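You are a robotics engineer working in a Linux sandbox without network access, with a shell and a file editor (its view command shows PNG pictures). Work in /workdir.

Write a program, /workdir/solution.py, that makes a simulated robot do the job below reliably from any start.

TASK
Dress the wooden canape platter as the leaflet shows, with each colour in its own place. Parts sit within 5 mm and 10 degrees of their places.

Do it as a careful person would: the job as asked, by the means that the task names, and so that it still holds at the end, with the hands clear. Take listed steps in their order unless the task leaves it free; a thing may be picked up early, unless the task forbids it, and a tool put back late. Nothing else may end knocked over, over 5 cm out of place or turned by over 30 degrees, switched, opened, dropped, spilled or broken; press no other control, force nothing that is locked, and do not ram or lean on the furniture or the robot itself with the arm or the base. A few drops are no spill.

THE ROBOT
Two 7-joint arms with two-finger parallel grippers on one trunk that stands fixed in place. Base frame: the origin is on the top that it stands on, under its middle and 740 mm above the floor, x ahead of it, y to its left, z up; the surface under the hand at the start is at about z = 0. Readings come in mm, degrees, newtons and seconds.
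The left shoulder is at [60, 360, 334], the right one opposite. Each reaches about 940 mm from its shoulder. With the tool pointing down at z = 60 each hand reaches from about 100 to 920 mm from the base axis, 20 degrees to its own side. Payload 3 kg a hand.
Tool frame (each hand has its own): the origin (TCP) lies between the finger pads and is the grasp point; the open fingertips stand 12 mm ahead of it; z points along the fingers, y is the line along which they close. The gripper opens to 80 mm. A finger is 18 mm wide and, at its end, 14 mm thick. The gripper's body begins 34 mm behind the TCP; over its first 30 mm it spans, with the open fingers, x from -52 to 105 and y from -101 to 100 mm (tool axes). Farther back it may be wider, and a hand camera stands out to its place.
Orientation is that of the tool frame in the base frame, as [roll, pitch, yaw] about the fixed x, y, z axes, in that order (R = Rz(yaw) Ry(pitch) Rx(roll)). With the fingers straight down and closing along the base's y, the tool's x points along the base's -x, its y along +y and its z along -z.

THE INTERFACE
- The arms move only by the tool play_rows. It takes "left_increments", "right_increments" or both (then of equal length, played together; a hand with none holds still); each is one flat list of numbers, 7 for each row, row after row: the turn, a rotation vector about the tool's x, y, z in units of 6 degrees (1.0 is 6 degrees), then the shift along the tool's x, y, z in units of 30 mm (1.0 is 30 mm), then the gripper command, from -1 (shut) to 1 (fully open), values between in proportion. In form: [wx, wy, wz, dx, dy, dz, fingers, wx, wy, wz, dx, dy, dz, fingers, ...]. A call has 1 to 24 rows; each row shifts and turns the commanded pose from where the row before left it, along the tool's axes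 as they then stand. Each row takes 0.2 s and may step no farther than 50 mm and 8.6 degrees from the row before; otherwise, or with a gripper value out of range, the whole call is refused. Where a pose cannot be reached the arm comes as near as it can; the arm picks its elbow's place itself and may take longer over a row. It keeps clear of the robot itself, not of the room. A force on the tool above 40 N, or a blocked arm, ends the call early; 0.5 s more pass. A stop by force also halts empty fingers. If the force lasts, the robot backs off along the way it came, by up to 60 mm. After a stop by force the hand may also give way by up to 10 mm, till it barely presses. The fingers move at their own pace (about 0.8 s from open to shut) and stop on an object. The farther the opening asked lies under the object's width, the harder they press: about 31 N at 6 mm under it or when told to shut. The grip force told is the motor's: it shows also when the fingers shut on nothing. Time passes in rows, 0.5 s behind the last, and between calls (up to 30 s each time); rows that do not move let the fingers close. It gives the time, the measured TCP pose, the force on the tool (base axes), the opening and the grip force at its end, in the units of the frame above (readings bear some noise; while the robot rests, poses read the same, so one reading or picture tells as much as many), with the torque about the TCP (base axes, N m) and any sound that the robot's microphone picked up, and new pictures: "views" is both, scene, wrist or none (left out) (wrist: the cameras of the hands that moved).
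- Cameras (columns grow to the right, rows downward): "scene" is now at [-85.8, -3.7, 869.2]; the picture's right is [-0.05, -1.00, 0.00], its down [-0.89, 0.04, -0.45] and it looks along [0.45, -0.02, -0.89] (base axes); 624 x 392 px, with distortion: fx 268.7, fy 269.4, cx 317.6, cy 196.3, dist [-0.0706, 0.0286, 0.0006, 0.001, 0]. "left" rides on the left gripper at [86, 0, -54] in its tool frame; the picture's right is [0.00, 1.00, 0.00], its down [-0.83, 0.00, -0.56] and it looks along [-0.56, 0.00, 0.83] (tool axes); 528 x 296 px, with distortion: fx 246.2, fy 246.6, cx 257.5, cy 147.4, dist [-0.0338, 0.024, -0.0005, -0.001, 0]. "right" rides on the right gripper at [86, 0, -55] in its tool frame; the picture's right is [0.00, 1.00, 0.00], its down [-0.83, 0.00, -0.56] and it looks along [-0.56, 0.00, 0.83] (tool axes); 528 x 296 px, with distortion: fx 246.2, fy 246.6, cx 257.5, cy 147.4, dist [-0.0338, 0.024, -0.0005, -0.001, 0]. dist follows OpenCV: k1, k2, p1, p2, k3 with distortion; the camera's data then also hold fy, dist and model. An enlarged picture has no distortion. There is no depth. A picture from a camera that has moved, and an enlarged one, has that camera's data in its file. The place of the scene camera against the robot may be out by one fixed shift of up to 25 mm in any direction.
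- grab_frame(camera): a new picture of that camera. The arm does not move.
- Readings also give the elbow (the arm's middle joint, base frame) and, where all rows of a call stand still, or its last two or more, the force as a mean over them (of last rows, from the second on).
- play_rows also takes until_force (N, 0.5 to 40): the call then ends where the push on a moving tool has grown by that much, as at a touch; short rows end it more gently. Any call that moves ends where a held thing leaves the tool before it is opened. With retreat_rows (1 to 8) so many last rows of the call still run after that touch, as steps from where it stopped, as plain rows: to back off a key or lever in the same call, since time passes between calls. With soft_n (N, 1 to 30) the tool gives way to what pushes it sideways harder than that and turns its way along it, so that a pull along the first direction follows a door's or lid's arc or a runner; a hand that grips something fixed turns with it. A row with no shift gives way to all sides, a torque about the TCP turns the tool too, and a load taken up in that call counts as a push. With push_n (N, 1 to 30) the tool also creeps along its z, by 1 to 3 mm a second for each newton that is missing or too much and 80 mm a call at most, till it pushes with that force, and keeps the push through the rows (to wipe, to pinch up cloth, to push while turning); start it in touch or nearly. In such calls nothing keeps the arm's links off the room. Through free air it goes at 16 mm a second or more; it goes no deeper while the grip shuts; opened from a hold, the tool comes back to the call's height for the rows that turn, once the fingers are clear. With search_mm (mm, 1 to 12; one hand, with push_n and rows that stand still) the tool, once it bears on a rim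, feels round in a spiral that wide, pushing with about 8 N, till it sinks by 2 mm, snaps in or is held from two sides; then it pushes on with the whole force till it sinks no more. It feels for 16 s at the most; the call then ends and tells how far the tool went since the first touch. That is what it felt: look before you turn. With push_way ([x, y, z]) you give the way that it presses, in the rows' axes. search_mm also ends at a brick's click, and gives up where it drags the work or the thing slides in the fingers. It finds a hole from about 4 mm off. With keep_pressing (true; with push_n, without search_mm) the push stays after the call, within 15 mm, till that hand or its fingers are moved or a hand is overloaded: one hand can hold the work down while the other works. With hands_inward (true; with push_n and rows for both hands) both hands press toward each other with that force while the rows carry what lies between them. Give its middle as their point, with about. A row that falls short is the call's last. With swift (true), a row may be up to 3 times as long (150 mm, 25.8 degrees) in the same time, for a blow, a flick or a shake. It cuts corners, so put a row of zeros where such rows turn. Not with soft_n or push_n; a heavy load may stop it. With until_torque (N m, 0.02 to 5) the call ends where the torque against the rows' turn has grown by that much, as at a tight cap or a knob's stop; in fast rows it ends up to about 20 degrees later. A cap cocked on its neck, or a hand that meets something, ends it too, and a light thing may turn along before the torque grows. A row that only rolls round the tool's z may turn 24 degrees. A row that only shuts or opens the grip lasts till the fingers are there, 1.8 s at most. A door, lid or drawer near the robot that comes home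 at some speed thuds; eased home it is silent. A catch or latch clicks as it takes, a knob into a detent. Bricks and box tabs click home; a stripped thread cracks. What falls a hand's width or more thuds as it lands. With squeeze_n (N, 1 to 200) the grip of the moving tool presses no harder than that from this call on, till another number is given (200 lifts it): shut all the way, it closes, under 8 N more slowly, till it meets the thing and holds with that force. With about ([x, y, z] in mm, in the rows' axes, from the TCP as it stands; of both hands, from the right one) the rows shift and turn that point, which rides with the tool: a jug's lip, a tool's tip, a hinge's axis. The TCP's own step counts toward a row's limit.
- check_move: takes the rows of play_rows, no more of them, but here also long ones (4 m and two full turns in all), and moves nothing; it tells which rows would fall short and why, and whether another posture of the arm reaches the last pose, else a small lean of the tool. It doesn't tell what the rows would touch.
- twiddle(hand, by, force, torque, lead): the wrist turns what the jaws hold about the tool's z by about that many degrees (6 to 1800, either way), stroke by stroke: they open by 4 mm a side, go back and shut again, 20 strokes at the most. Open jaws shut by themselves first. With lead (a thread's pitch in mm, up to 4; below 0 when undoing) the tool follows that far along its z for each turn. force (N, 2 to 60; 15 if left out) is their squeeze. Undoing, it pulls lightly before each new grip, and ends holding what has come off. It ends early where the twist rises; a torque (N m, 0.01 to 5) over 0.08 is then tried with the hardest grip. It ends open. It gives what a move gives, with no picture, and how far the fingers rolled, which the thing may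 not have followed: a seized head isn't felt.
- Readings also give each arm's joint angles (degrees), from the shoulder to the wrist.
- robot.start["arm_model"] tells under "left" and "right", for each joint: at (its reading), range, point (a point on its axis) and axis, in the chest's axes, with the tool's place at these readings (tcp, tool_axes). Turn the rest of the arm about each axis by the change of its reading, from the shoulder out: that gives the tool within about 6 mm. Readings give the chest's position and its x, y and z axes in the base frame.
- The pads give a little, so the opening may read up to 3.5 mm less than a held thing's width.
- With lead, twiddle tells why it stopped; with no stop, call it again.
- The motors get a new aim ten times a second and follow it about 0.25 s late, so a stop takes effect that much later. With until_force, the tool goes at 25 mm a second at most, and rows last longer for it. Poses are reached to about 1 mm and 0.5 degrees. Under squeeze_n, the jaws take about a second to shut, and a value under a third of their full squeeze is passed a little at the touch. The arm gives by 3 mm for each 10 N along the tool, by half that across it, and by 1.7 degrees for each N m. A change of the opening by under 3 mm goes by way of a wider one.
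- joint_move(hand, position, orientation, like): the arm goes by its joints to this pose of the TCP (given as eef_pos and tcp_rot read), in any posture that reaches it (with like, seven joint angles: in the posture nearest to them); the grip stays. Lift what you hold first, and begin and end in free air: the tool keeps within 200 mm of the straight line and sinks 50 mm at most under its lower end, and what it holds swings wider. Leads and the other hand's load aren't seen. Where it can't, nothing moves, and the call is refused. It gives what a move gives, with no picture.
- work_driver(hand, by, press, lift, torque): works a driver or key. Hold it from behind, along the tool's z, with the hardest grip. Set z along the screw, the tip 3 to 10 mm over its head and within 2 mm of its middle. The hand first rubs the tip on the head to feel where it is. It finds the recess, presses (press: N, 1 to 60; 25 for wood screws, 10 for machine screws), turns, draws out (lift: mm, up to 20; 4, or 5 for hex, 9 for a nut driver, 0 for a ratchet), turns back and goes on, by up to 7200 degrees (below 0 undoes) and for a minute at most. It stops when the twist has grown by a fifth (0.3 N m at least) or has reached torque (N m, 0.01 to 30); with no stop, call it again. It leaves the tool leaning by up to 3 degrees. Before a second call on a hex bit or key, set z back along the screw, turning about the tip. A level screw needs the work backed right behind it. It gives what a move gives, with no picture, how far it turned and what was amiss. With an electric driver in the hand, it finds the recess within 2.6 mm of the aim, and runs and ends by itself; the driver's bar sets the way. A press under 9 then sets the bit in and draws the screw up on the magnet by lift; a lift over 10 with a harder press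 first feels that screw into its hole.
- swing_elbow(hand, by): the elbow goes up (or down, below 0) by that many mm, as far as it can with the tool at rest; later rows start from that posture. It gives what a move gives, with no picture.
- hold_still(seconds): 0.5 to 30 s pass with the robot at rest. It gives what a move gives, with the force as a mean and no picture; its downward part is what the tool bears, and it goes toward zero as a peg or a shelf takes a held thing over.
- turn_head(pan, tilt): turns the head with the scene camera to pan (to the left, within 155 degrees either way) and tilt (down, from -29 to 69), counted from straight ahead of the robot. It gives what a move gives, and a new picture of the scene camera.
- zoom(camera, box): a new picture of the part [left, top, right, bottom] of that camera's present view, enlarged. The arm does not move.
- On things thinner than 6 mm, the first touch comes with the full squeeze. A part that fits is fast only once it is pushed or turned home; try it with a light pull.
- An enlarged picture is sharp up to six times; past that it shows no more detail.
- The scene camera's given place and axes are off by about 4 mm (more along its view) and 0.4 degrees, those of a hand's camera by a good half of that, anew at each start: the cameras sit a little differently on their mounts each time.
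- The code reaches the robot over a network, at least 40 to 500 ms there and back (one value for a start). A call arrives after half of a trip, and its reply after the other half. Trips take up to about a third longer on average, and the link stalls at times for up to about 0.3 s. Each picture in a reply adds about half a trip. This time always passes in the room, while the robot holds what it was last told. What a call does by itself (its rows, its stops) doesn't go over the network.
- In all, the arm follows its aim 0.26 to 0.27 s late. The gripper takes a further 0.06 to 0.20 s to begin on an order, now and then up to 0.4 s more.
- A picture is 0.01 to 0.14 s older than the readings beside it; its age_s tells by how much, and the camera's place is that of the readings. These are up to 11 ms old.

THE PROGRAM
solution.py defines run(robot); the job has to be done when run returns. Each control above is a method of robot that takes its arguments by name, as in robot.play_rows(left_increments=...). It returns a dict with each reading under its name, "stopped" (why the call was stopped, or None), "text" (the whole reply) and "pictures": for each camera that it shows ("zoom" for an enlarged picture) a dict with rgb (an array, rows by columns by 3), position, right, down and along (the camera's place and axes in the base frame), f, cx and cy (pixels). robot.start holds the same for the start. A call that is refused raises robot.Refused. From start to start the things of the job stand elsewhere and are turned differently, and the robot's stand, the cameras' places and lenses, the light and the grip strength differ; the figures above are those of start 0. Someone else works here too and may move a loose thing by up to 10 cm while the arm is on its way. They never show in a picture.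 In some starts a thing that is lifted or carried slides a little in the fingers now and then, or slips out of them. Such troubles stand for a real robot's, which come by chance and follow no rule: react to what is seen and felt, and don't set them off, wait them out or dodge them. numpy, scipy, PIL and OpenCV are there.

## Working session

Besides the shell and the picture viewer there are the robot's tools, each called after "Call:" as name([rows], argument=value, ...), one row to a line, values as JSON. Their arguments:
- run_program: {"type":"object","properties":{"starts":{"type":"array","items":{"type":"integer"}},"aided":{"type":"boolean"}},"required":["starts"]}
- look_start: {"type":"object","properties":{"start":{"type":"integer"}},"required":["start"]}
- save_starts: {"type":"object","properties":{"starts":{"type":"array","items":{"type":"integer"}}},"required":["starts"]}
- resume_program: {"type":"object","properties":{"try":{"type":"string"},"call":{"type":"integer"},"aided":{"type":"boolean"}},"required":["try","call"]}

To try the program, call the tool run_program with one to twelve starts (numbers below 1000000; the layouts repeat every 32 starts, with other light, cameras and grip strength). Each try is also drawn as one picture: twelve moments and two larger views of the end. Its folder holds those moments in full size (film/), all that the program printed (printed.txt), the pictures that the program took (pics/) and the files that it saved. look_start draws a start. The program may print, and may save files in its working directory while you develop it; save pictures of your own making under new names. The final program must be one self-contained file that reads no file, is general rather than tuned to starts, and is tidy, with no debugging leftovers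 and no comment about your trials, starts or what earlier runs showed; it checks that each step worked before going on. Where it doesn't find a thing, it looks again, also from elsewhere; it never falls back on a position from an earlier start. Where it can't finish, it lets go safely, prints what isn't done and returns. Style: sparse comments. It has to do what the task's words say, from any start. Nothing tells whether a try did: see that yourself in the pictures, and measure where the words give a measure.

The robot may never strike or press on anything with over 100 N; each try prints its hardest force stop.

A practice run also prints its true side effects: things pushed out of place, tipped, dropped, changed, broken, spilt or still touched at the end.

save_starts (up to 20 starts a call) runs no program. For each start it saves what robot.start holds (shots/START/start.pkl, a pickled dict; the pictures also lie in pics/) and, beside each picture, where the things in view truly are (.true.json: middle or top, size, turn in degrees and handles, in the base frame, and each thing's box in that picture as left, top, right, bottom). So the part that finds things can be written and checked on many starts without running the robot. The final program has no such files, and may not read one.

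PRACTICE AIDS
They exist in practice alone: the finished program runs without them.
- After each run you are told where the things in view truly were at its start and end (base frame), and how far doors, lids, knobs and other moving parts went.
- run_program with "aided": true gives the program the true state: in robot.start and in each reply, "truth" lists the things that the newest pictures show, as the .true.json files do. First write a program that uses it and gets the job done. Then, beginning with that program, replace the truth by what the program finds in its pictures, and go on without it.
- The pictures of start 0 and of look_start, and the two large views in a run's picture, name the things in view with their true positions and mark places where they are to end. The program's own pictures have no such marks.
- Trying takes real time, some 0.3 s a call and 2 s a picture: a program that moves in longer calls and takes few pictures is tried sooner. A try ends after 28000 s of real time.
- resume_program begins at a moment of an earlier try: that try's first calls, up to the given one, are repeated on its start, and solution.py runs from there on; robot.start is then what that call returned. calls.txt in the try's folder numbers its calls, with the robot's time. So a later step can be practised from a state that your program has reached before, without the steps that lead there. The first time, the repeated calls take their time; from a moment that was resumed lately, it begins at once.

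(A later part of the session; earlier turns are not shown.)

```bash
cd /workdir; cat src/i_hand.py src/j_job.py src/g_world.py
```

```text
# ---------------------------------------------------------------- moving and looking

PARKED = np.array([0.0, -34, 0, 109, 0, 120, 0])
SQUEEZE = 10


class Trouble(Exception):
    """A step did not work out."""


class NoWay(Trouble):
    """The arm cannot get there; nothing has happened."""


class Slipped(Trouble):
    def __init__(self, text, place):
        super().__init__(text)
        self.place = place * [1, 1, 0]


class Link:
    """The robot and its latest readings."""

    def __init__(self, robot):
        self.robot, self.state = robot, robot.start

    def call(self, control, **arguments):
        try:
            self.state = getattr(self.robot, control)(**arguments)
        except self.robot.Refused as refusal:
            raise NoWay(f"{control} was refused: {refusal}") from None
        return self.state["stopped"]


class Hand:
    def __init__(self, link, name):
        self.link, self.name, self.arm = link, name, Arm(link.state, name)
        self.grip, self.held, self.taken, self.tint = 80.0, None, None, None
        self.mount = camera_mount(link.state["pictures"][name], self.pose, self.opening)

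    @property
    def pose(self):
        angles = self.link.state[f"{self.name}_tcp_rot"]
        return np.array(self.link.state[f"{self.name}_eef_pos"]), turn("xyz", angles)

    @property
    def joints(self):
        return np.array(self.link.state[f"{self.name}_joint angles"])

    @property
    def opening(self):
        return self.link.state[f"{self.name}_opening"]

    @property
    def parked(self):
        return length(self.pose[0] - self.arm.pose(PARKED)[0][0]) < 15

    @property
    def load(self):
        """The held part in the base frame."""
        p, R = self.pose
        return self.held.moved(R, p)

    def move(self, control, **arguments):
        stopped = self.link.call(control, **arguments)
        if self.held and (self.opening < 10 or "left the tool" in (stopped or "")):
            kind, self.held = self.held.kind, None
            raise Slipped(f"the {kind} slipped out of the fingers", self.pose[0])
        return stopped

    def rows(self, rows, **options):
        flat = [float(value) for row in rows for value in (*row, self.grip / 40 - 1)]
        return self.move("play_rows", **{f"{self.name}_increments": flat}, **options)

    def line(self, p, R=None, step=20, **options):
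        """Move straight to a pose; tells why the move was stopped, if it was."""
        here, axes = self.pose
        spin = np.zeros(3) if R is None else Rotation.from_matrix(axes.T @ R).as_rotvec(degrees=True)
        count = int(min(max(length(p - here) / step, length(spin) / 5) + 1, 24))
        rows = []
        for _ in range(count):
            rows.append([*(spin / count / 6), *((p - here) @ axes / count / 30)])
            axes = axes @ Rotation.from_rotvec(spin / count, degrees=True).as_matrix()
        return self.rows(rows, **options)

    def rise(self, by, step=20):
        return self.line(self.pose[0] + by * UP, step=step)

    def set_fingers(self, opening):
        if abs(min(opening, 80) - self.grip) > 0.5:
            self.grip = min(opening, 80)
            self.rows([np.zeros(6)] * 2, squeeze_n=SQUEEZE)

    def joint_move(self, goal):
        """Go straight through joint space, in steps short enough to leave the robot no other way."""
        start = self.joints
        if np.abs(goal - start).max() < 0.3:
            return
        for q in np.linspace(start, goal, int(np.abs((goal - start) / [40, 40, 50, 40, 70, 70, 120]).max()) + 2)[1:]:
            (p,), (R,) = self.arm.pose(q)
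            stopped = self.move("joint_move", hand=self.name, position=p.tolist(), like=q.tolist(),
                                orientation=Rotation.from_matrix(R).as_euler("xyz", degrees=True).tolist())
            if stopped:
                raise Trouble(stopped)

    def view(self):
        picture = self.link.robot.grab_frame(camera=self.name)["pictures"][self.name]
        view = View(picture, self.pose, self.opening, self.mount, self.tint)
        if self.tint is None:
            self.tint = view.tint
        return view


# ---------------------------------------------------------------- getting about

class Scout:
    """Brings the hands and their cameras to where they are needed; one arm works while the other is parked."""

    def __init__(self, robot):
        self.link = Link(robot)
        self.hands = [Hand(self.link, name) for name in ("left", "right")]
        self.world = None

    def other(self, hand):
        return self.hands[1 - self.hands.index(hand)]

    def planner(self, hand):
        return Handler(self.world, hand.arm, self.other(hand).arm, PARKED)

    def change_cost(self, hand):
        return 0 if self.other(hand).parked else 1.5

    def travel(self, hand, goal):
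        other = self.other(hand)
        if goal is not PARKED and not other.parked:
            self.travel(other, PARKED)
        way = Planner(self.world, hand.arm, other.arm, other.joints).way(hand.joints, goal, hand.opening, hand.held)
        if way is None:
            raise NoWay("there is no free way")
        for q in way:
            hand.joint_move(q)

    def view(self, hand):
        """A picture of the table, less what the arms, the tall things and the held part hide of it."""
        view = hand.view()
        for solid in self.world.hulls():
            view.hide(solid)
        for each in self.hands:
            body = np.c_[each.arm.body(each.joints)[0], each.arm.radii + 5]
            for k in range(len(body) - (4 if each is hand else 1)):
                view.hide(body[k:k + 2])
        return view.without([hand.load] if hand.held else [])

    def look(self, target, distance, hands=None, wanted=None):
        """A picture of the target by whichever hand gets it most easily."""
        for tries, scale in ((2, 1), (6, 1.3), (6, 1.8)):
            options = [(cost + self.change_cost(hand), hand, q) for hand in hands or self.hands for cost, q
                       in self.planner(hand).looks(target, distance * scale, hand.mount, hand.joints, wanted, tries)]
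            for _, hand, q in sorted(options, key=lambda option: option[0])[:3]:
                try:
                    self.travel(hand, q)
                except NoWay:
                    continue
                if not hand.held:
                    hand.set_fingers(80)
                return self.view(hand)
        raise NoWay("no camera can be brought over that place")

    def take_in_room(self):
        for hand in self.hands:
            hand.set_fingers(80)
            hand.rise(max(480 - hand.pose[0][2], 0), step=35)
            hand.joint_move(PARKED)
        views = [hand.view() for hand in self.hands]
        back, right = find_walls(views)
        leaflets = find_leaflets(views, back, right)
        platter, _ = find_platter(views, (back - 640, right + 250), (leaflets[0][0] - 60, right + 950))
        self.world = world = World(back, right, leaflets, platter)
        for view in views:
            for solid in world.hulls():
                view.hide(solid)
            world.note_table(view)

    def locate_platter(self, hands=None):
        """Find the platter's place anew from above; tells how far it has moved, and gives the last picture."""
        world, before = self.world, self.world.platter
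        for reach, distance in ((130, 290), (300, 450), (500, 560)):
            corners = on_platter(world.platter, lattice(np.linspace(-150, 150, 7), [-70, 70], [DECK]))
            views = []
            for group in hands or [self.hands]:
                with suppress(NoWay):
                    views.append(self.look(corners.mean(0), distance, group, corners))
            if not views:
                continue
            bare = [view.without(world.loose + world.placed) for view in views]
            platter, shares = fit_outline(bare, platter_outline, world.platter, [5, 5, 2], [6, 3, 2])
            if shares.min() < 0.6 or not platter_shows(bare[-1], platter):
                platter, share = find_platter(views, world.platter[:2] - reach, world.platter[:2] + reach)
                note("platter found anew", platter, share, shares)
                if share < 0.5:
                    continue
            moved = length(on_platter(platter, [(-108, 0, 0), (108, 0, 0)]) - on_platter(before, [(-108, 0, 0), (108, 0, 0)])).max()
            note("platter", platter, shares, moved)
            if hands or moved > 2.5:
                world.platter = platter
            for view in views:
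                world.note_table(view)
            return moved, views[-1]
        raise Trouble("the platter is not to be found")

    def search(self, enough, around=None):
        """Look over the table until enough() holds: first around a given point, then the most hidden part."""
        world = self.world
        grid = Grid((world.back - 880, world.right + 30), (world.back - 30, world.right + 1250), 20)
        cells = grid.points + 12 * UP
        unseen = np.min([screen.distance(cells) for screen in world.screens()], 0) > 0
        likely = Block([world.back - 760, world.right + 110, -FAR], [FAR, world.right + 1080, FAR]).distance(cells) < 0
        weight = 0.15 + likely + (0 if around is None else 10 * (length(cells - around) < 200))
        while unseen.any() and not enough():
            crowd = ndimage.gaussian_filter(unseen * weight, 5, mode="constant") * unseen
            target = cells.reshape(-1, 3)[crowd.argmax()]
            with suppress(NoWay):
                view = self.look(target, 420, wanted=cells[unseen & (weight > 0.3 * crowd.max())])
                world.take_stock(view)
                in_sight = view.at(cv2.erode(view.open, np.ones((15, 15)), borderValue=0), cells) > 0.99
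                unseen &= ~(in_sight & (length(cells - view.position) < SHARP))
            unseen &= length(cells - target) > 50


# ---------------------------------------------------------------- what stands in the way

TRAY, CLUTTER = 12, 42  # the heights allowed for trays and for whatever else stands about
STAND = [Block([-105, y - 105, -FAR], [45, y + 105, 140]) for y in (-360, 360)]
STAND += [Column(60, y, radius, top) for y in (-360, 360) for radius, top in ((99, 150), (75, 334))]
STAND += [Column(-25, 0, 78, 40), Block([-95, -32, -FAR], [62, 32, 120]), Block([-120, -45, -FAR], [0, 45, FAR])]
STAND_HULLS = [balls([-100, 60], [y - 95, y + 95], [0, 60], 0) for y in (-360, 360)]
STAND_HULLS += [np.r_[balls([60], [y], [0], 76), balls([60], [y], [160, 260, 334], 66)] for y in (-360, 360)]
STAND_HULLS += [balls([-60], [0], np.arange(0, 900, 60), 36), balls([-60, 35], [0], [100], 30)]


class World:
    def __init__(self, back, right, leaflets, platter):
        self.back, self.right, self.leaflets, self.platter = back, right, leaflets, platter
        self.loose, self.blocked = [], []
        self.steps = [[Slot(kind, (x, y, z), rim) for x, kind in zip(COLUMNS, kinds)] for y, z, rim, kinds in STEPS]
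        self.slots = sum(self.steps, [])
        self.grid = Grid((back - 900, right), (back, right + 1300), 4)
        self.wood = self.from_tray = self.from_clutter = np.zeros(self.grid.points.shape[:2], np.float32)
        self.doubt = np.full(self.wood.shape, FAR)

    def place(self, slot):
        return Part(slot.kind, on_platter(self.platter, slot.local), hidden_under=slot.rim)

    def stacks(self):
        """For each place on the platter, its uppermost filled slot and the slot that comes next; None where there is none."""
        for place in dict.fromkeys(slot.local[:2] for slot in self.slots):
            stack = [None] + [slot for slot in self.slots if slot.local[:2] == place] + [None]
            count = sum(slot.filled for slot in stack[1:-1])
            yield stack[count], stack[count + 1]

    @property
    def placed(self):
        return [self.place(slot) for slot in self.slots if slot.filled]

    def lacking(self):
        """The kinds of which fewer parts are known than are still needed."""
        needed = [slot.kind for slot in self.slots if not slot.filled]
        return {kind for kind in needed if needed.count(kind) > sum(part.kind == kind for part in self.loose)}

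    def screens(self):
        return STAND + [leaflet_block(leaflet) for leaflet in self.leaflets]

    def hulls(self):
        """The tall things that block the view, each as a few balls."""
        corners = [np.array([0, side * LEAFLET_HALF, 0]) + edge * step for side in (-1, 1)
                   for edge in (296 * LEAFLET_SLOPE, np.array([193, 0, 0])) for step in np.linspace(0, 1, 5)]
        return STAND_HULLS + [np.c_[on_platter(leaflet, corners), np.zeros(len(corners))] for leaflet in self.leaflets]

    def floor(self, point):
        for top, upcoming in self.stacks():
            if top and upcoming and length((self.place(top).foot - point)[:2]) < 18:
                return upcoming.local[2]
        on_deck = platter_blocks(self.platter)[0].distance(point * [1, 1, 0]) < -5
        return DECK - 2.0 if on_deck else 1.0

    def take_stock(self, view):
        """Bring the loose parts up to date with what this picture shows."""
        grid = Grid(np.maximum(view.position[:2] - 520, self.grid.low),
                    np.minimum(view.position[:2] + 520, self.grid.points[-1, -1, :2]), 2.5)
        whole, view = view, view.without(self.placed)
        found = [part for part in find_parts(view, grid, self.floor) if part.seen_from < SHARP]
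        for old in list(self.loose):
            near = length(old.middle - view.position) < max(1.2 * old.seen_from, 380)
            twins = [new for new in found if new.kind == old.kind and old.distance(new.middle) < 10]
            if near and view.sees(old.balls()[:, None, :3] + (6 if twins else 20) * ring(6)).all():
                self.loose.remove(old)
            else:
                found = [new for new in found if new not in twins]
        self.loose += found
        if self.placed and (lost := self.lacking() - {"tart"}):
            for part in find_parts(whole, grid, self.floor, lost):
                known = [other for other in self.loose + self.placed if other.kind == part.kind]
                if part.score > 0.6 and part.seen_from < 400 and all(other.distance(part.middle) > 12 for other in known):
                    self.loose.append(part)
        self.note_table(view)

    def note_table(self, view):
        """Map the bare table; each cell keeps what the steepest and nearest recent picture showed."""
        view, cells = view.without(self.loose + self.placed), self.grid.points
        doubt = 0.02 * length(cells - view.position) + 30 * length((cells - view.position)[..., :2]) / view.position[2]
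        better = view.sees(cells) & (doubt < self.doubt)
        self.wood = np.where(better, view.at(view.like("table"), cells), self.wood)
        under = np.zeros_like(better)
        for part in self.loose:
            near = length(cells - part.middle) < 90
            under[near] |= part.distance(cells[near] + part.middle[2] * UP) < 6
        self.doubt = np.where(under, FAR, np.where(better, doubt, self.doubt + 0.3))
        covered = (self.wood < 0.5) & ~under & (platter_blocks(self.platter)[0].distance(cells) > 8)
        known, trays = self.doubt < FAR, np.zeros_like(covered)
        for yaw in range(0, 90, 5):
            square = lattice(*[np.arange(-64, 65, 2)] * 2, [0]) @ turn("z", yaw)
            bare, taken = (self.grid.mean(known & mask, square) for mask in (~covered, covered))
            trays |= self.grid.mean((bare < 0.012) & (taken > 0.35) & (self.grid.mean(known | under, square) > 0.7), square) > 1e-4
        clutter = ndimage.binary_opening(covered & ~trays, np.ones((3, 3)))
        self.from_tray, self.from_clutter = (
            (ndimage.distance_transform_edt(~mask) * self.grid.step - 2).astype(np.float32) for mask in (trays, clutter))

    def from_low(self, points, plan, height):
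        return np.hypot(self.grid.look_up(plan, points), np.maximum(points[..., 2] - height, 0))

    def room(self, centres, radii, among=None, floor=True):
        """How far each ball is from the nearest thing; those marked among may go down into trays and clutter."""
        x, y, z = np.moveaxis(centres, -1, 0)
        nearest = np.minimum(np.minimum(z if floor else FAR, self.back - x), y - self.right)
        other_job = Block([self.back - 600, self.leaflets[1][1] - 140, -FAR], [FAR, FAR, 150])
        for thing in self.screens() + [other_job]:
            nearest = np.minimum(nearest, thing.distance(centres))
        down = z - radii < 150
        if down.any():
            points = centres[down]
            gaps = np.minimum(self.from_low(points, self.from_tray, TRAY), self.from_low(points, self.from_clutter, CLUTTER))
            if among is not None:
                gaps[np.broadcast_to(among, down.shape)[down]] = FAR
            for thing in platter_blocks(self.platter):
                gaps = np.minimum(gaps, thing.distance(points))
            sizes = np.broadcast_to(radii, down.shape)[down]
            for part in self.loose + self.placed:
                near = length(points - part.middle) - sizes < 80
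                if near.any():
                    gaps[near] = np.minimum(gaps[near], part.distance(points[near]))
            nearest[down] = np.minimum(nearest[down], gaps)
        return nearest - radii
```

```bash
cd /workdir; cat src/d_view.py src/f_parts.py src/z_dev.py
```

```text
# ---------------------------------------------------------------- pictures

def tints(rgb):
    """Red less green, green less blue, and brightness; shade changes the first two little."""
    r, g, b = np.moveaxis(rgb.astype(np.float32), -1, 0)
    return np.stack([r - g, g - b, (r + g + b) / 3], -1)


def table_tint(rgb, guess=None):
    colours = cv2.blur(tints(rgb), (3, 3)).reshape(-1, 3)
    a, b, light = colours.T
    usable = (light > 65) & (light < 190)
    if guess is None:
        warm = usable & (a > 5) & (b > 0.8 * a) & (a + b > np.percentile((a + b)[usable], 55))
        guess = np.median(colours[warm], 0)
    near = usable & (np.hypot(a - guess[0], b - guess[1]) < 8)
    return np.median(colours[near], 0) if near.mean() > 0.05 else guess


# Colours as they differ from the table's: hue, its tolerance, and the least and greatest strength.
COLOUR = {"tart": (60, 28, 16, FAR), "avocado": (124, 16, 28, FAR), "cucumber": (160, 22, 20, FAR),
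          "salmon": (-4, 17, 27, 66), "tomato": (-10, 16, 62, FAR), "beetroot": (-56, 34, 38, FAR),
          "mozzarella": (218, 24, 10, 28), "table": (0, FAR, 0, 10)}


def likeness(kind, colour):
    """How well each colour fits a kind of thing, from 0 to 1."""
    hue, tolerance, least, most = COLOUR[kind]
    a, b, light = np.moveaxis(colour, -1, 0)
    strength, off = np.hypot(a, b), np.abs((np.degrees(np.arctan2(b, a)) - hue + 180) % 360 - 180)
    like = ramp(off, tolerance + 4, tolerance - 4) * ramp(strength, 1.12 * most, 0.88 * most)
    like *= ramp(strength, 0.8 * least - 1, 1.2 * least)
    return like * ramp(light, 35, 55) if kind in ("table", "mozzarella", "salmon") else like


def read(image, pixels):
    """Values between pixel centres; zero outside the picture."""
    flat = pixels.reshape(-1, 2).astype(np.float32)
    rows = np.resize(flat, (len(flat) // 1024 + 1, 1024, 2))
    values = cv2.remap(image, rows, None, cv2.INTER_LINEAR).reshape(-1, *image.shape[2:])
    return values[:len(flat)].reshape(*pixels.shape[:-1], *image.shape[2:])


class View:
    """A hand camera's picture. tool and mount are (position, axes): of the tool, and of the camera on it."""

    def __init__(self, picture, tool, opening, mount, tint):
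        self.focal = np.array([picture["f"], picture.get("fy", picture["f"])])
        self.middle = np.array([picture["cx"], picture["cy"]])
        self.lens = picture.get("dist", np.zeros(5))
        self.tool, self.opening = tool, opening
        self.position, self.axes = tool[0] + tool[1] @ mount[0], tool[1] @ mount[1]
        self.tint = table_tint(picture["rgb"], tint)
        self.raw = cv2.GaussianBlur(tints(picture["rgb"]), (0, 0), 0.6)
        self.colour, light = self.raw.copy(), self.raw[..., 2:]
        self.colour[..., :2] -= self.tint[:2] * (1 - np.exp(-light / 25))
        self.colour[..., :2] *= 120 / (np.minimum(light, 110) + 30)
        self.open = np.ones(self.colour.shape[:2], np.float32)
        for finger in np.split(fingers(opening), 2):
            pad = finger[:, 2] > -6
            for piece in (finger[pad], finger[~pad | (np.abs(finger[:, 1]) > opening / 2 + 8)]):
                self.hide(np.c_[piece[:, :3] @ tool[1].T + tool[0], piece[:, 3]])
        self.unmasked = self.open.copy()

    def project(self, points):
        local = (points - self.position) @ self.axes
        depth = np.maximum(local[..., 2], 1e-3)
        x, y = np.clip(local[..., 0] / depth, -20, 20), np.clip(local[..., 1] / depth, -20, 20)
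        k1, k2, p1, p2, k3 = self.lens
        r = np.minimum(x * x + y * y, 1.7)
        grow = 1 + r * (k1 + r * (k2 + r * k3))
        bent = [x * grow + 2 * p1 * x * y + p2 * (r + 2 * x * x), y * grow + p1 * (r + 2 * y * y) + 2 * p2 * x * y]
        return np.stack(bent, -1) * self.focal + self.middle

    def hide(self, solid):
        """Mark what lies behind the hull of these balls as out of sight."""
        solid = solid[(solid[:, :3] - self.position) @ self.axes[:, 2] > 1.2 * solid[:, 3] + 20]
        if len(solid):
            ray = unit(solid[:, :3] - self.position)
            across = unit(np.cross(ray, self.axes[:, 0]))
            rims = ring(10)[:, :2] @ np.stack([across, np.cross(ray, across)], 1) * (solid[:, 3, None, None] + 1.5)
            pixels = self.project(solid[:, None, :3] + rims).reshape(-1, 2)
            cv2.fillConvexPoly(self.open, cv2.convexHull(pixels.round().astype(np.int32)), 0)

    def without(self, parts):
        view = copy(self)
        view.open = self.open.copy()
        for part in parts:
            view.hide(part.balls() + [0, 0, 0, 1])
        return view

    def at(self, image, points):
        return read(image, self.project(points))

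    def sees(self, points):
        return self.at(self.open, points) > 0.99

    def like(self, kind):
        light = self.colour[..., 2] / np.float32(self.tint[2])
        if kind == "dark":
            return ramp(light, 0.72, 0.55) * (1 - 0.5 * self.like("table"))
        if kind == "paper":
            return ramp(light, 0.9, 1.1) * (1 - self.like("table"))
        return likeness(kind, self.colour)


def find_edges(view, points, tangents, inward, span, kind):
    """Search across a model's outline for the picture's edge: its pixel, normal and strength.

    inward holds points on the side of the edge that has the colour of kind, or is the darker one.
    """
    pixels = view.project(points)
    normals = unit(view.project(points + 0.5 * tangents) - pixels)[:, ::-1] * [1, -1]
    normals *= np.sign(((pixels - view.project(inward)) * normals).sum(1))[:, None]
    steps = np.arange(-span - 3, span + 3.01, 0.5)
    lines = pixels[:, None] + steps[:, None] * normals[:, None]
    colour = read(view.colour, lines)
    slope = ndimage.gaussian_filter1d(read(view.raw, lines), 1.2, axis=1, order=1) * 2
    if kind == "dark":
        strength = 60 * slope[..., 2] / (colour[..., 2] + 20)
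    else:
        like, pale = likeness(kind, colour), kind == "mozzarella"
        if SHAPE[kind] == "cone":
            like = np.maximum(like, likeness("tart", colour))
        inner, outer = np.maximum(np.roll(like, 3, 1), np.roll(like, 5, 1)), np.roll(like, -4, 1)
        if kind == "tart":  # the glare of a tray fades pastry to the table's colour
            wood = likeness("table", colour)
            inner = np.maximum(inner, 0.6 * np.roll(wood, 4, 1) * (1 - np.roll(wood, -4, 1)))
        strength = length(slope * [1, 1, 1 if pale else 0.2]) * inner * (1 - (0.3 if pale else 0.9) * outer)
    strength *= read(view.open, lines) > 0.99
    peak = (strength * (1 - 0.4 * (steps / (span + 2)) ** 2))[:, 6:-6].argmax(1) + 6
    before, best, after = (strength[np.arange(len(peak)), peak + k] for k in (-1, 0, 1))
    shift = np.clip(0.5 * (before - after) / np.minimum(before + after - 2 * best, -1e-6), -1, 1)
    return pixels + (steps[peak] + 0.5 * shift)[:, None] * normals, normals, best


def fit_outline(views, outline, start, slack, spans):
    """Fit a model to edges. Gives its numbers and, for each view, the share of its outline that was met.

    outline(numbers, view) lists pieces (points, tangents, inward points, kind), with zero tangents
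    where the outline is not to be seen. slack is how far each number is expected to stray from start;
    spans are the widths of the search, in pixels.
    """
    start, slack = np.array(start, float), np.array(slack, float)
    x, each = np.zeros(len(start)), np.eye(len(start))

    def pieces(x):
        return [(k, *piece) for k, view in enumerate(views) for piece in outline(start + x * slack, view)]

    def misses(model):
        return ((np.concatenate([views[k].project(points) for k, points, *_ in model]) - pixels) * normals).sum(1)

    for span in spans:
        model = pieces(x)
        found = [(*find_edges(views[k], points, tangents, inward, span, kind), tangents.any(1),
                  views[k].sees(points), np.full(len(points), k)) for k, points, tangents, inward, kind in model]
        pixels, normals, strength, facing, seen, owner = (np.concatenate(column) for column in zip(*found))
        good = facing & seen & (strength > 2.5)
        miss = misses(model)
        slopes = np.stack([misses(pieces(x + 0.01 * way)) - miss for way in each], 1) / 0.01
        for soft in np.geomspace(span, 0.3 + 0.12 * span, 6):
            weighted = slopes.T * good / (1 + (miss / soft) ** 2)
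            step = -np.linalg.solve(weighted @ slopes + each, weighted @ miss + x)
            x, miss = x + step, miss + slopes @ step
    met, in_sight, whole = (np.bincount(owner, mask) for mask in (good & (np.abs(miss) < 0.65 * span), facing & seen, facing))
    return start + x * slack, met / np.maximum(in_sight, 0.3 * whole + 1)


# ---------------------------------------------------------------- finding the parts

SHARP = 620  # parts are told apart up to this far from a camera


def part_outline(part, view):
    heights, radii = part.profile.T
    frame = swing(UP, part.axis)
    eye = (view.position - part.foot) @ frame
    slopes = np.diff(radii) / np.diff(heights)
    # A face shows where the cosine of its bearing from the eye exceeds its limit; first and last are the ends.
    limits = np.r_[FAR * np.sign(eye[2] - heights[0]),
                   (radii[:-1] + slopes * (eye[2] - heights[:-1])) / max(length(eye[:2]), 1e-3),
                   FAR * np.sign(heights[-1] - eye[2])]
    toward, points, tangents = unit(eye * [1, 1, 0]), [], []
    for j, (height, radius) in enumerate(part.profile):
        out = ring(int(6 + radius))
        points.append(out * radius + height * UP)
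        tangents.append(np.cross(UP, out) * ((out @ toward > limits[j]) != (out @ toward > limits[j + 1]))[:, None])
    for j, (slope, limit) in enumerate(zip(slopes, limits[1:])):
        count = int(1 + (heights[j + 1] - heights[j]) / 5)
        rise = (heights[j + 1] - heights[j]) * (np.arange(count)[:, None] + 0.5) / count
        cosine = np.clip(limit, -1, 1)
        for side in (-1, 1):
            out = toward * cosine + side * np.sqrt(1 - cosine ** 2) * np.cross(UP, toward)
            points.append(out * (radii[j] + slope * rise) + (heights[j] + rise) * UP)
            tangents.append(np.tile((UP + slope * out) * (abs(limit) < 1), (count, 1)))
    points = np.vstack(points) @ frame.T + part.foot
    return [(points, np.vstack(tangents) @ frame.T * (points[:, 2:] > part.hidden_under), part.middle, part.kind)]


def fit_part(views, guess, slack, spans, axes=None):
    """The part's place from its outline; slack is for shifts along the axes and swings about their y and across it."""
    if axes is None:
        axes = turn("z", np.degrees(np.arctan2(guess.axis[1], guess.axis[0])))
    side = unit(axes[:, 1] - (axes[:, 1] @ guess.axis) * guess.axis)
    swings = np.stack([np.cross(guess.axis, side), side])

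    def part(x):
        axis = unit(guess.axis + np.radians(x[3:]) @ swings)
        return replace(guess, foot=guess.middle + axes @ x[:3] - axis * guess.profile[-1, 0] / 2, axis=axis)

    x, shares = fit_outline(views, lambda x, view: part_outline(part(x), view), np.zeros(5), slack, spans)
    score = shares.min() ** (3 if guess.shape == "ball" else 1)
    return replace(part(x), score=score, seen_from=length(views[-1].position - guess.middle))


def roughness(view):
    """A function that tells, for points over the table, how much of an edge the picture has there."""
    edges = np.hypot(*np.gradient(cv2.GaussianBlur(np.log(view.raw[..., 2] + 20), (0, 0), 1)))
    rough = 6 * ramp(cv2.dilate(edges, np.ones((3, 3))), 0.02, 0.1) * view.open
    return lambda points: view.at(rough, points * [1, 1, 0] + 8 * UP)


def disc(inner, outer):
    cells = lattice(np.arange(-outer, outer + 1), np.arange(-outer, outer + 1), [0])
    return cells[(length(cells) >= inner) & (length(cells) <= outer)]


def peaks(grid, score, least, apart):
    top = (score > least) & (score == ndimage.maximum_filter(score, int(2 * apart / grid.step) + 1))
    return grid.points[top][np.argsort(-score[top])][:6]


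def cone_guesses(view, kind, filling):
    """Cones, lying or standing, that could have their filling on the ray through this point."""
    def on_ray(z):
        return filling + (view.position - filling) * (z - filling[2]) / (view.position[2] - filling[2])

    wafer, axes = view.like("tart"), np.cos(np.radians(10)) * ring(72) + np.sin(np.radians(10)) * UP
    stem = on_ray(18) - axes[:, None] * np.arange(18, 70, 4)[:, None]
    cover = view.at(cv2.blur(wafer, (3, 3)), stem).mean(1)
    best = ndimage.gaussian_filter1d(cover, 1.5, mode="wrap").argmax()
    lying = [Part(kind, on_ray(18) - 80 * axes[best], axes[best])] if cover[best] > 0.4 else []
    return lying + [Part(kind, on_ray(top - 10) - 80 * UP) for top in (94, 112)]


def find_parts(view, grid, floor, kinds=SHAPE):
    """The parts that a picture shows on the grid; floor tells the height of what they stand on."""
    found, pixels = [], view.project(grid.points + 14 * UP)
    unknown = 1 - read(view.open, pixels)
    for kind in kinds:
        shape = SHAPE[kind]
        radius = {"tart": 24, "cup": 14, "ball": 11, "cone": 11}[shape]
        like = read(view.like(kind) * view.open, pixels)
        blob = grid.mean(like, disc(0, int(0.85 * radius)))
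        around = grid.mean(like + (kind == "mozzarella") * unknown, disc(radius + 5, radius + 11))
        for point in peaks(grid, blob - around, 0.55 if kind == "mozzarella" else 0.25, radius):
            point = point + 14 * UP
            if shape == "cone":
                guesses = cone_guesses(view, kind, point)
            else:
                ground = floor(point)
                point = point + (view.position - point) * (ground - 2) / (view.position[2] - 14)
                guesses = [Part(kind, np.r_[point[:2], ground])]
            span = max(3.0, 1500 / length(point - view.position))
            fits = [fit_part([view], guess, [8, 8, 2] + ([4, 8] if guess.lying else [0.5, 0.5]), [span, 2, 2])
                    for guess in guesses]
            found.append(max(fits, key=lambda part: part.score))
    kept = []
    for part in sorted(found, key=lambda part: -part.score):
        if part.score > 0.45 and all(other.distance(part.middle) > 5 for other in kept):
            kept.append(part)
    return kept


import pickle, time, traceback
np.set_printoptions(precision=1, suppress=True, linewidth=200)
LOG, LINES, JOB, T0 = [], [], [], time.time()
KIND = {'tart shell': 'tart', 'beetroot cup': 'beetroot', 'cucumber cup': 'cucumber', 'mozzarella pearl': 'mozzarella', 'cherry tomato': 'tomato', 'salmon cone': 'salmon', 'avocado cone': 'avocado'}
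_print = print
def log(*a):
    LINES.append(f"[{JOB[0].link.state['clock']:.0f}s v{len(LOG) - 1}] " + " ".join(str(x) for x in a) if JOB else str(a))
def print(*a):
    log("PRINT", *a); _print(*a)
def _dev_view(self):
    reply = self.link.robot.grab_frame(camera=self.name)
    picture = reply["pictures"][self.name]
    view = View(picture, self.pose, self.opening, self.mount, self.tint)
    if self.tint is None:
        self.tint = view.tint
    if LOG: LOG[-1]["open"] = np.packbits(LOG[-1].pop("view").open > 0)
    LOG.append(dict(pic={k: v for k, v in picture.items() if k != "rgb"}, hand=self.name, r={k: v for k, v in self.link.state.items() if k not in ("pictures", "arm_model")}, truth=reply.get("truth"), mount=self.mount, tint=self.tint, view=view, notes=[]))
    return view
Hand.view = _dev_view
_call = Link.call
def _dev_call(self, control, **a):
    try:
        s = _call(self, control, **a)
    except Trouble as e:
        log("REFUSED", e); raise
    if time.time() - T0 > 3300: raise RuntimeError("dev time limit")
    if control == "joint_move":
        d = np.array(self.state[a["hand"] + "_joint angles"]) - a["like"]
        if np.abs(d).max() > 8 and abs(d[0] + d[2]) + np.abs(d[3:]).max() > 8: log("posture", a["hand"], np.round(a["like"]), np.round(d))
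    if s and "as was asked" not in s: log("stopped", control, s[:150])
    if "short" in self.state["text"]: log("short", control, [l for l in self.state["text"].split("\n") if "short" in l][0][:200])
    return s
Link.call = _dev_call
_init = Job.__init__
def _dev_init(self, robot):
    _init(self, robot); JOB.append(self)
Job.__init__ = _dev_init
def _true(part):
    T = [t for t in LOG[-1]["truth"] or [] if KIND.get(t["name"]) == part.kind]
    if not T: return None
    t = min(T, key=lambda t: length(part.middle - t["centre"]))
    return t
def _cmp(part):
    t = _true(part)
    return "" if t is None or length(part.middle - t["centre"]) > 60 else f"err {part.middle - t['centre']} true tilt {t.get('tilt')} yaw {t.get('yaw')}"
def _ty(part): return f"tilt {angle(part.axis, UP):.1f} yaw {np.degrees(np.arctan2(part.axis[1], part.axis[0])):.1f}"
def note(what, *a):
    if what in ("hover", "held", "placed"):
        part = a[0]; extra = ""
        LOG[-1]["notes"].append((what, part.kind, part.foot, part.axis))
        if what == "held":
            p, R = a[2].pose; prior = a[2].held.moved(R, p)
            LOG[-1]["notes"].append(("prior", part.kind, prior.foot, prior.axis))
            extra = f"| shift(tool) {(part.middle - prior.middle) @ R} prior {_ty(prior)} {_cmp(prior)[:24]} open {a[2].opening} s0 {a[3]:.2f}"
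        if what == "placed": extra = f"| off {part.middle - a[2].middle}"
        log(what, part.kind, LOG[-1]["hand"], part.middle, _ty(part), f"score {part.score:.2f}", _cmp(part), extra)
    elif what == "stock":
        log("platter", a[0].platter, [(t["centre"], t["yaw"]) for e in LOG for t in e["truth"] or [] if "platter" in t["name"]][-1:])
        for p in a[0].loose: log("  stock", p.kind, p.middle, _ty(p), f"{p.score:.2f} {p.seen_from:.0f}")
    else:
        log(what, *a)
_run = run
def run(robot):
    t0 = time.time()
    try:
        _run(robot)
    except Exception:
        _print(traceback.format_exc()[-700:]); log(traceback.format_exc())
    finally:
        log("real", round(time.time() - t0), "cpu", round(time.process_time()), "MB", __import__("resource").getrusage(0).ru_maxrss // 1024)
        open("log.txt", "w").write("\n".join(LINES) + "\n")
        LOG[-1]["open"] = np.packbits(LOG[-1].pop("view").open > 0)
        w = JOB[0].world
        pickle.dump(dict(log=LOG, room=(w.back, w.right, w.leaflets, w.platter), wood=w.wood, trays=w.from_tray, clutter=w.from_clutter), open("out.pkl", "wb"))
```

```bash
cd /workdir; cat tmp/an.py; cat tmp/lg.sh; cat tmp/sv.py; python tmp/an.py 016_start1 | cut -c1-220 | head -70
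```

```text
# python tmp/an.py run [from_view] [to_view] [all]  : anomalies only
import sys,re
run=sys.argv[1]; lo=int(sys.argv[2]) if len(sys.argv)>2 else 0; hi=int(sys.argv[3]) if len(sys.argv)>3 else 9999; every=len(sys.argv)>4
for l in open(f'/workdir/runs/{run}/log.txt'):
    m=re.match(r'\[(\d+)s v(-?\d+)\] (.*)',l)
    if not m: print(l.rstrip()[:160]); continue
    v=int(m[2]); t=m[3]
    if not lo<=v<=hi or t.startswith('  stock') or t.startswith('leaflet'): continue
    t=re.sub(r'np\.float64|array|np\.','',t); t=re.sub(r'\s+',' ',t).replace('[ ','[').replace(' ]',']').replace('true tilt','T').replace('score','s').replace('shift(tool)','sh').replace('. ',' ').replace('.]',']').replace('.,',',')
    num=lambda s:[float(x) for x in re.findall(r'-?\d+\.?\d*',s)]
    w=t.split()[0]; show=True
    if w in('hover','held','placed'):
        e=re.findall(r'err \[([^\]]*)\]',t); s=float(re.search(r' s ([\d.]+)',t)[1]); T=re.search(r' T (\d+)',t)
        big=any(max(map(abs,num(x)))>3.2 for x in e if num(x))
        tilt=w!='hover' and T and int(T[1])>4 and t.split()[1] not in('mozzarella','tomato')
        s0=re.search(r's0 ([\d.]+)',t); off=re.search(r'off \[([^\]]*)\]',t)
        show=big or s<0.4 or tilt or (s0 and float(s0[1])<0.5 and s>float(s0[1])+.2) or (off and sum(x*x for x in num(off[1]))>16)
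        if t.split()[1] not in('salmon','avocado'): t=re.sub(r' yaw -?[\d.]+','',t)
        t=re.sub(r'prior tilt [\d.]+( yaw -?[\d.]+)?','prior',t); t=re.sub(r'\] t[rue ]*t?[ilt]* open','] open',t)
    elif w=='plan': c=re.search(r'\(\(?([\d.]+)',t); show=not c or float(c[1])>12
    elif w=='lowered': show=abs(num(t)[2])>3.4
    elif w=='shut': show=False
    elif w=='platter': show='anew' in t or num(t)[-1]>2.5 and 'middle' not in t and '([' not in t
    if w=='stopped': t=re.sub(r'stopped (\w+) stopped (in row \d+ )?',r'STOP \1 ',t)[:90]
    if show or every: print(f'v{v}',t[:175])
#!/bin/sh
# lg.sh run pattern before after
grep -E "$2" -B${3:-0} -A${4:-0} /workdir/runs/$1/log.txt | grep -v "  stock" | sed -e 's/true tilt/T/; s/score/s/; s/shift(tool)/sh/; s/  */ /g; s/play_rows stopped in//; s/the force on the tool changed.*/FORCE/' | cut -c1-200
# python tmp/sv.py run:idx,idx ...   shows views with noted outlines
exec(open('/workdir/tmp/dev.py').read())
ims=[]
for a in sys.argv[1:]:
    run,idx=a.split(':'); o=rawlog(run)
    for i in idx.split(','):
        e=o['log'][int(i)]; v=mkview(e,e['hand'],e['mount'],e['tint']); im=v.rgb.copy()
        g=np.clip(110/np.median(im),1,2); im=np.clip(im*g,0,255).astype(np.uint8)
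        im[(cv2.Canny(unpack(e).astype(np.uint8)*255,50,100)>0)]=(0,0,255)
        for what,kind,foot,axis in e.get('notes',[]):
            for P,T,I,k in part_outline(Part(kind,foot,axis),v):
                for p,t in zip(v.project(P),T):
                    if t.any() and 0<=p[0]<527 and 0<=p[1]<295: cv2.circle(im,(int(p[0]+.5),int(p[1]+.5)),1,(255,0,255) if what=='prior' else (0,255,255),-1)
        text(im,f'{run} {i} {e["hand"]}'); ims.append(im)
sheet(ims,3 if len(ims)>4 else 2)
v19 PRINT the tart was not caught
v53 placed mozzarella left [359.7 107.6 46.8] tilt 0.0 s 0.00 | off [0 0 0]
v53 placed mozzarella left [359.7 -36.4 46.8] tilt 0.0 s 0.00 | off [0 0 0]
v56 held mozzarella left [358.8 107.4 111.7] tilt 0.1 s 0.00 err [-2.2 -0.6 1.7] T 0 | sh [0.7 -0.2 1] prior err [-1.2 -0.2 2.2] open 21.6 s0 0.00
v57 placed mozzarella left [360.5 107.7 46.9] tilt 0.0 s 0.35 err [-0.5 -0.3 -0.1] T 0 | off [0.8 0.1 0]
v67 plan tomato right [657.2 -225.4 11.6] ((50.2), True_, ([-0, 44, -90]), 47)
v72 plan salmon left [528.8 75.2 11.1] None
v72 stroke right 13.88480226018905 [523.8 93.3 43.1] [0 0 -100] [-49.4 -8 0]
v72 lowered [-0 0.4 3.5] True
v74 hover salmon right [590.2 196.4 67.2] tilt 0.0 yaw 29.6 s 0.00 
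v74 PRINT the salmon is no longer where it was
v75 plan salmon left [630.5 274.3 11] None
v75 stroke left 12.906989301703574 [612 276.8 45.6] [-5.9 -33.7 -94] [1.2 50 -0]
v76 plan avocado left [511.3 -26.6 12.5] ((23.7), False, ([-12, -0, -99]), 73)
v77 aside [207.1 -9.9 16.7]
v77 lowered [-0.2 -0.8 3.5] True
v86 plan salmon left [521.9 74.3 10.5] ((28.8), False, ([1, 4, -100]), 72)
v86 stroke left 13.470413226793605 [484.4 84.5 15] [0 0 -100] [58.3 14.2 -0]
v87 plan salmon left [630.4 274.4 11.1] ((46.6), False, ([10, -16, -98]), 72)
v88 aside [220.2 6.6 16.5]
v91 held salmon right [432.2 -108 134.4] tilt 4.2 yaw 96.0 s 0.96 | sh [-3.3 1.2 -0.7] prior open 28.3 s0 0.48
v94 plan salmon left [561.9 74.3 11.9] None
v94 stroke right 15.376535000579713 [563.6 93 46.1] [34.2 0 -94] [-49 9.9 0]
v95 plan salmon left [561.9 74.3 11.9] None
v95 stroke right 14.724364699325069 [563.6 93 46.1] [34.2 0 -94] [-49 9.9 0]
v96 plan salmon left [561.9 74.3 11.9] None
v96 stroke right 14.719927683068963 [563.6 93 46.1] [34.2 0 -94] [-49 9.9 0]
v97 plan salmon left [561.9 74.3 11.9] None
v97 stroke right 14.71967245308207 [563.6 93 46.1] [34.2 0 -94] [-49 9.9 0]
v98 plan salmon left [561.9 74.3 11.9] None
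v98 stroke right 14.7206587728065 [563.6 93 46.1] [34.2 0 -94] [-49 9.9 0]
v99 plan salmon left [561.9 74.3 11.9] None
v99 stroke right 14.718224430556624 [563.6 93 46.1] [34.2 0 -94] [-49 9.9 0]
v99 PRINT Giving up: the salmon cannot be put in its place
v99 PRINT Not done: the platter lacks salmon.
v99 real 2959 cpu 671 MB 138
```

```bash
cd /workdir; python tmp/an.py 016_start3 | cut -c1-220 | head -70
```

```text
v3 platter [389.1 49.8 -90.1] [0.8 0.8] 2.670284198767511
v59 plan salmon left [494.3 -65.3 11.6] None
v59 stroke left 14.714489546877113 [529.4 -48.7 15] [0 0 -100] [-59.9 3.7 0]
v60 plan salmon left [612.6 324.9 11] ((17.0), False, ([-4, -1, -100]), 46)
v61 aside [207.2 120.6 15.2]
v61 REFUSED joint_move was refused: it found no way there; nothing moved
v61 PRINT joint_move was refused: it found no way there; nothing moved
v61 aside [654.6 313.1 15.2]
v62 plan salmon left [651.6 324.8 11.2] ((16.2), False, ([-7, -1, -100]), 55)
v63 aside [655 313.3 16.9]
v67 platter found anew [372.6 54.3 -97.7] 0.7682926829268293 [0.2]
v67 platter [372.6 54.3 -97.7] [0.2] 31.360684873896428
v74 plan salmon left [451.5 -62 11.4] None
v74 stroke left 14.100440642340152 [449.8 -43.2 45.3] [-32.1 11.7 -94] [49.1 9.6 -0]
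v75 plan salmon left [450.9 -64.5 11.2] None
v75 stroke left 10.78480170627441 [449.3 -45.7 45.6] [-34.2 0 -94] [49.1 9.5 -0]
v76 plan salmon left [451.1 -64.3 11.7] None
v76 stroke left 10.76362735493415 [449.4 -45.6 45.9] [-34.2 0 -94] [49.1 9.7 -0]
v77 plan salmon left [652.9 322.5 11.5] ((16.8), False, ([-8, -1, -100]), 55)
v77 stroke left 3.669182068869107 [690.5 312.9 15] [0 0 -100] [-58.1 -15.1 0]
v78 plan salmon left [451.8 -62.4 11.2] None
v78 stroke left 10.870945948115589 [450.3 -43.6 45.1] [-32.1 11.7 -94] [49.1 9.2 -0]
v83 plan salmon left [451 -64.5 11.2] None
v83 stroke left 10.715206741489757 [449.4 -45.8 45.5] [-34.2 0 -94] [49.1 9.6 -0]
v84 plan salmon left [451.1 -64.1 11.4] None
v84 stroke left 10.723797147965431 [449.5 -45.4 45.6] [-34.2 0 -94] [49.1 9.6 -0]
v85 plan salmon left [451.1 -65 11.3] None
v85 stroke left 10.735062785859968 [449.4 -46.2 45.6] [-34.2 0 -94] [49 9.8 -0]
v86 plan salmon left [451.1 -64.6 11.4] None
v86 stroke left 10.695959230941337 [449.4 -45.9 45.5] [-34.2 0 -94] [49 9.8 -0]
v87 plan salmon left [451.2 -64.7 11.3] None
v87 stroke left 10.711478778477714 [449.5 -46 45.4] [-34.2 0 -94] [49 9.8 -0]
v88 plan salmon left [451.4 -64.6 11.4] None
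v88 stroke left 10.70230546220789 [449.6 -45.9 45.7] [-34.2 0 -94] [49 10.1 -0]
v88 PRINT Giving up: the salmon cannot be put in its place
v88 PRINT Not done: the platter lacks salmon.
v88 real 3288 cpu 788 MB 139
```

```bash
cd /workdir; python tmp/sv.py 016_start1:72,73,74,75,86,94 ; ls runs/016_start1 runs/016_start1/film | head -30
```

```text
runs/016_start1:
calls.txt
film
film.png
log.txt
out.pkl
pics
printed.txt
solution.py

runs/016_start1/film:
00_0s.png
01_42s.png
02_101s.png
03_159s.png
04_234s.png
05_350s.png
06_545s.png
07_752s.png
08_962s.png
09_1149s.png
10_1413s.png
11_1644s.png
```

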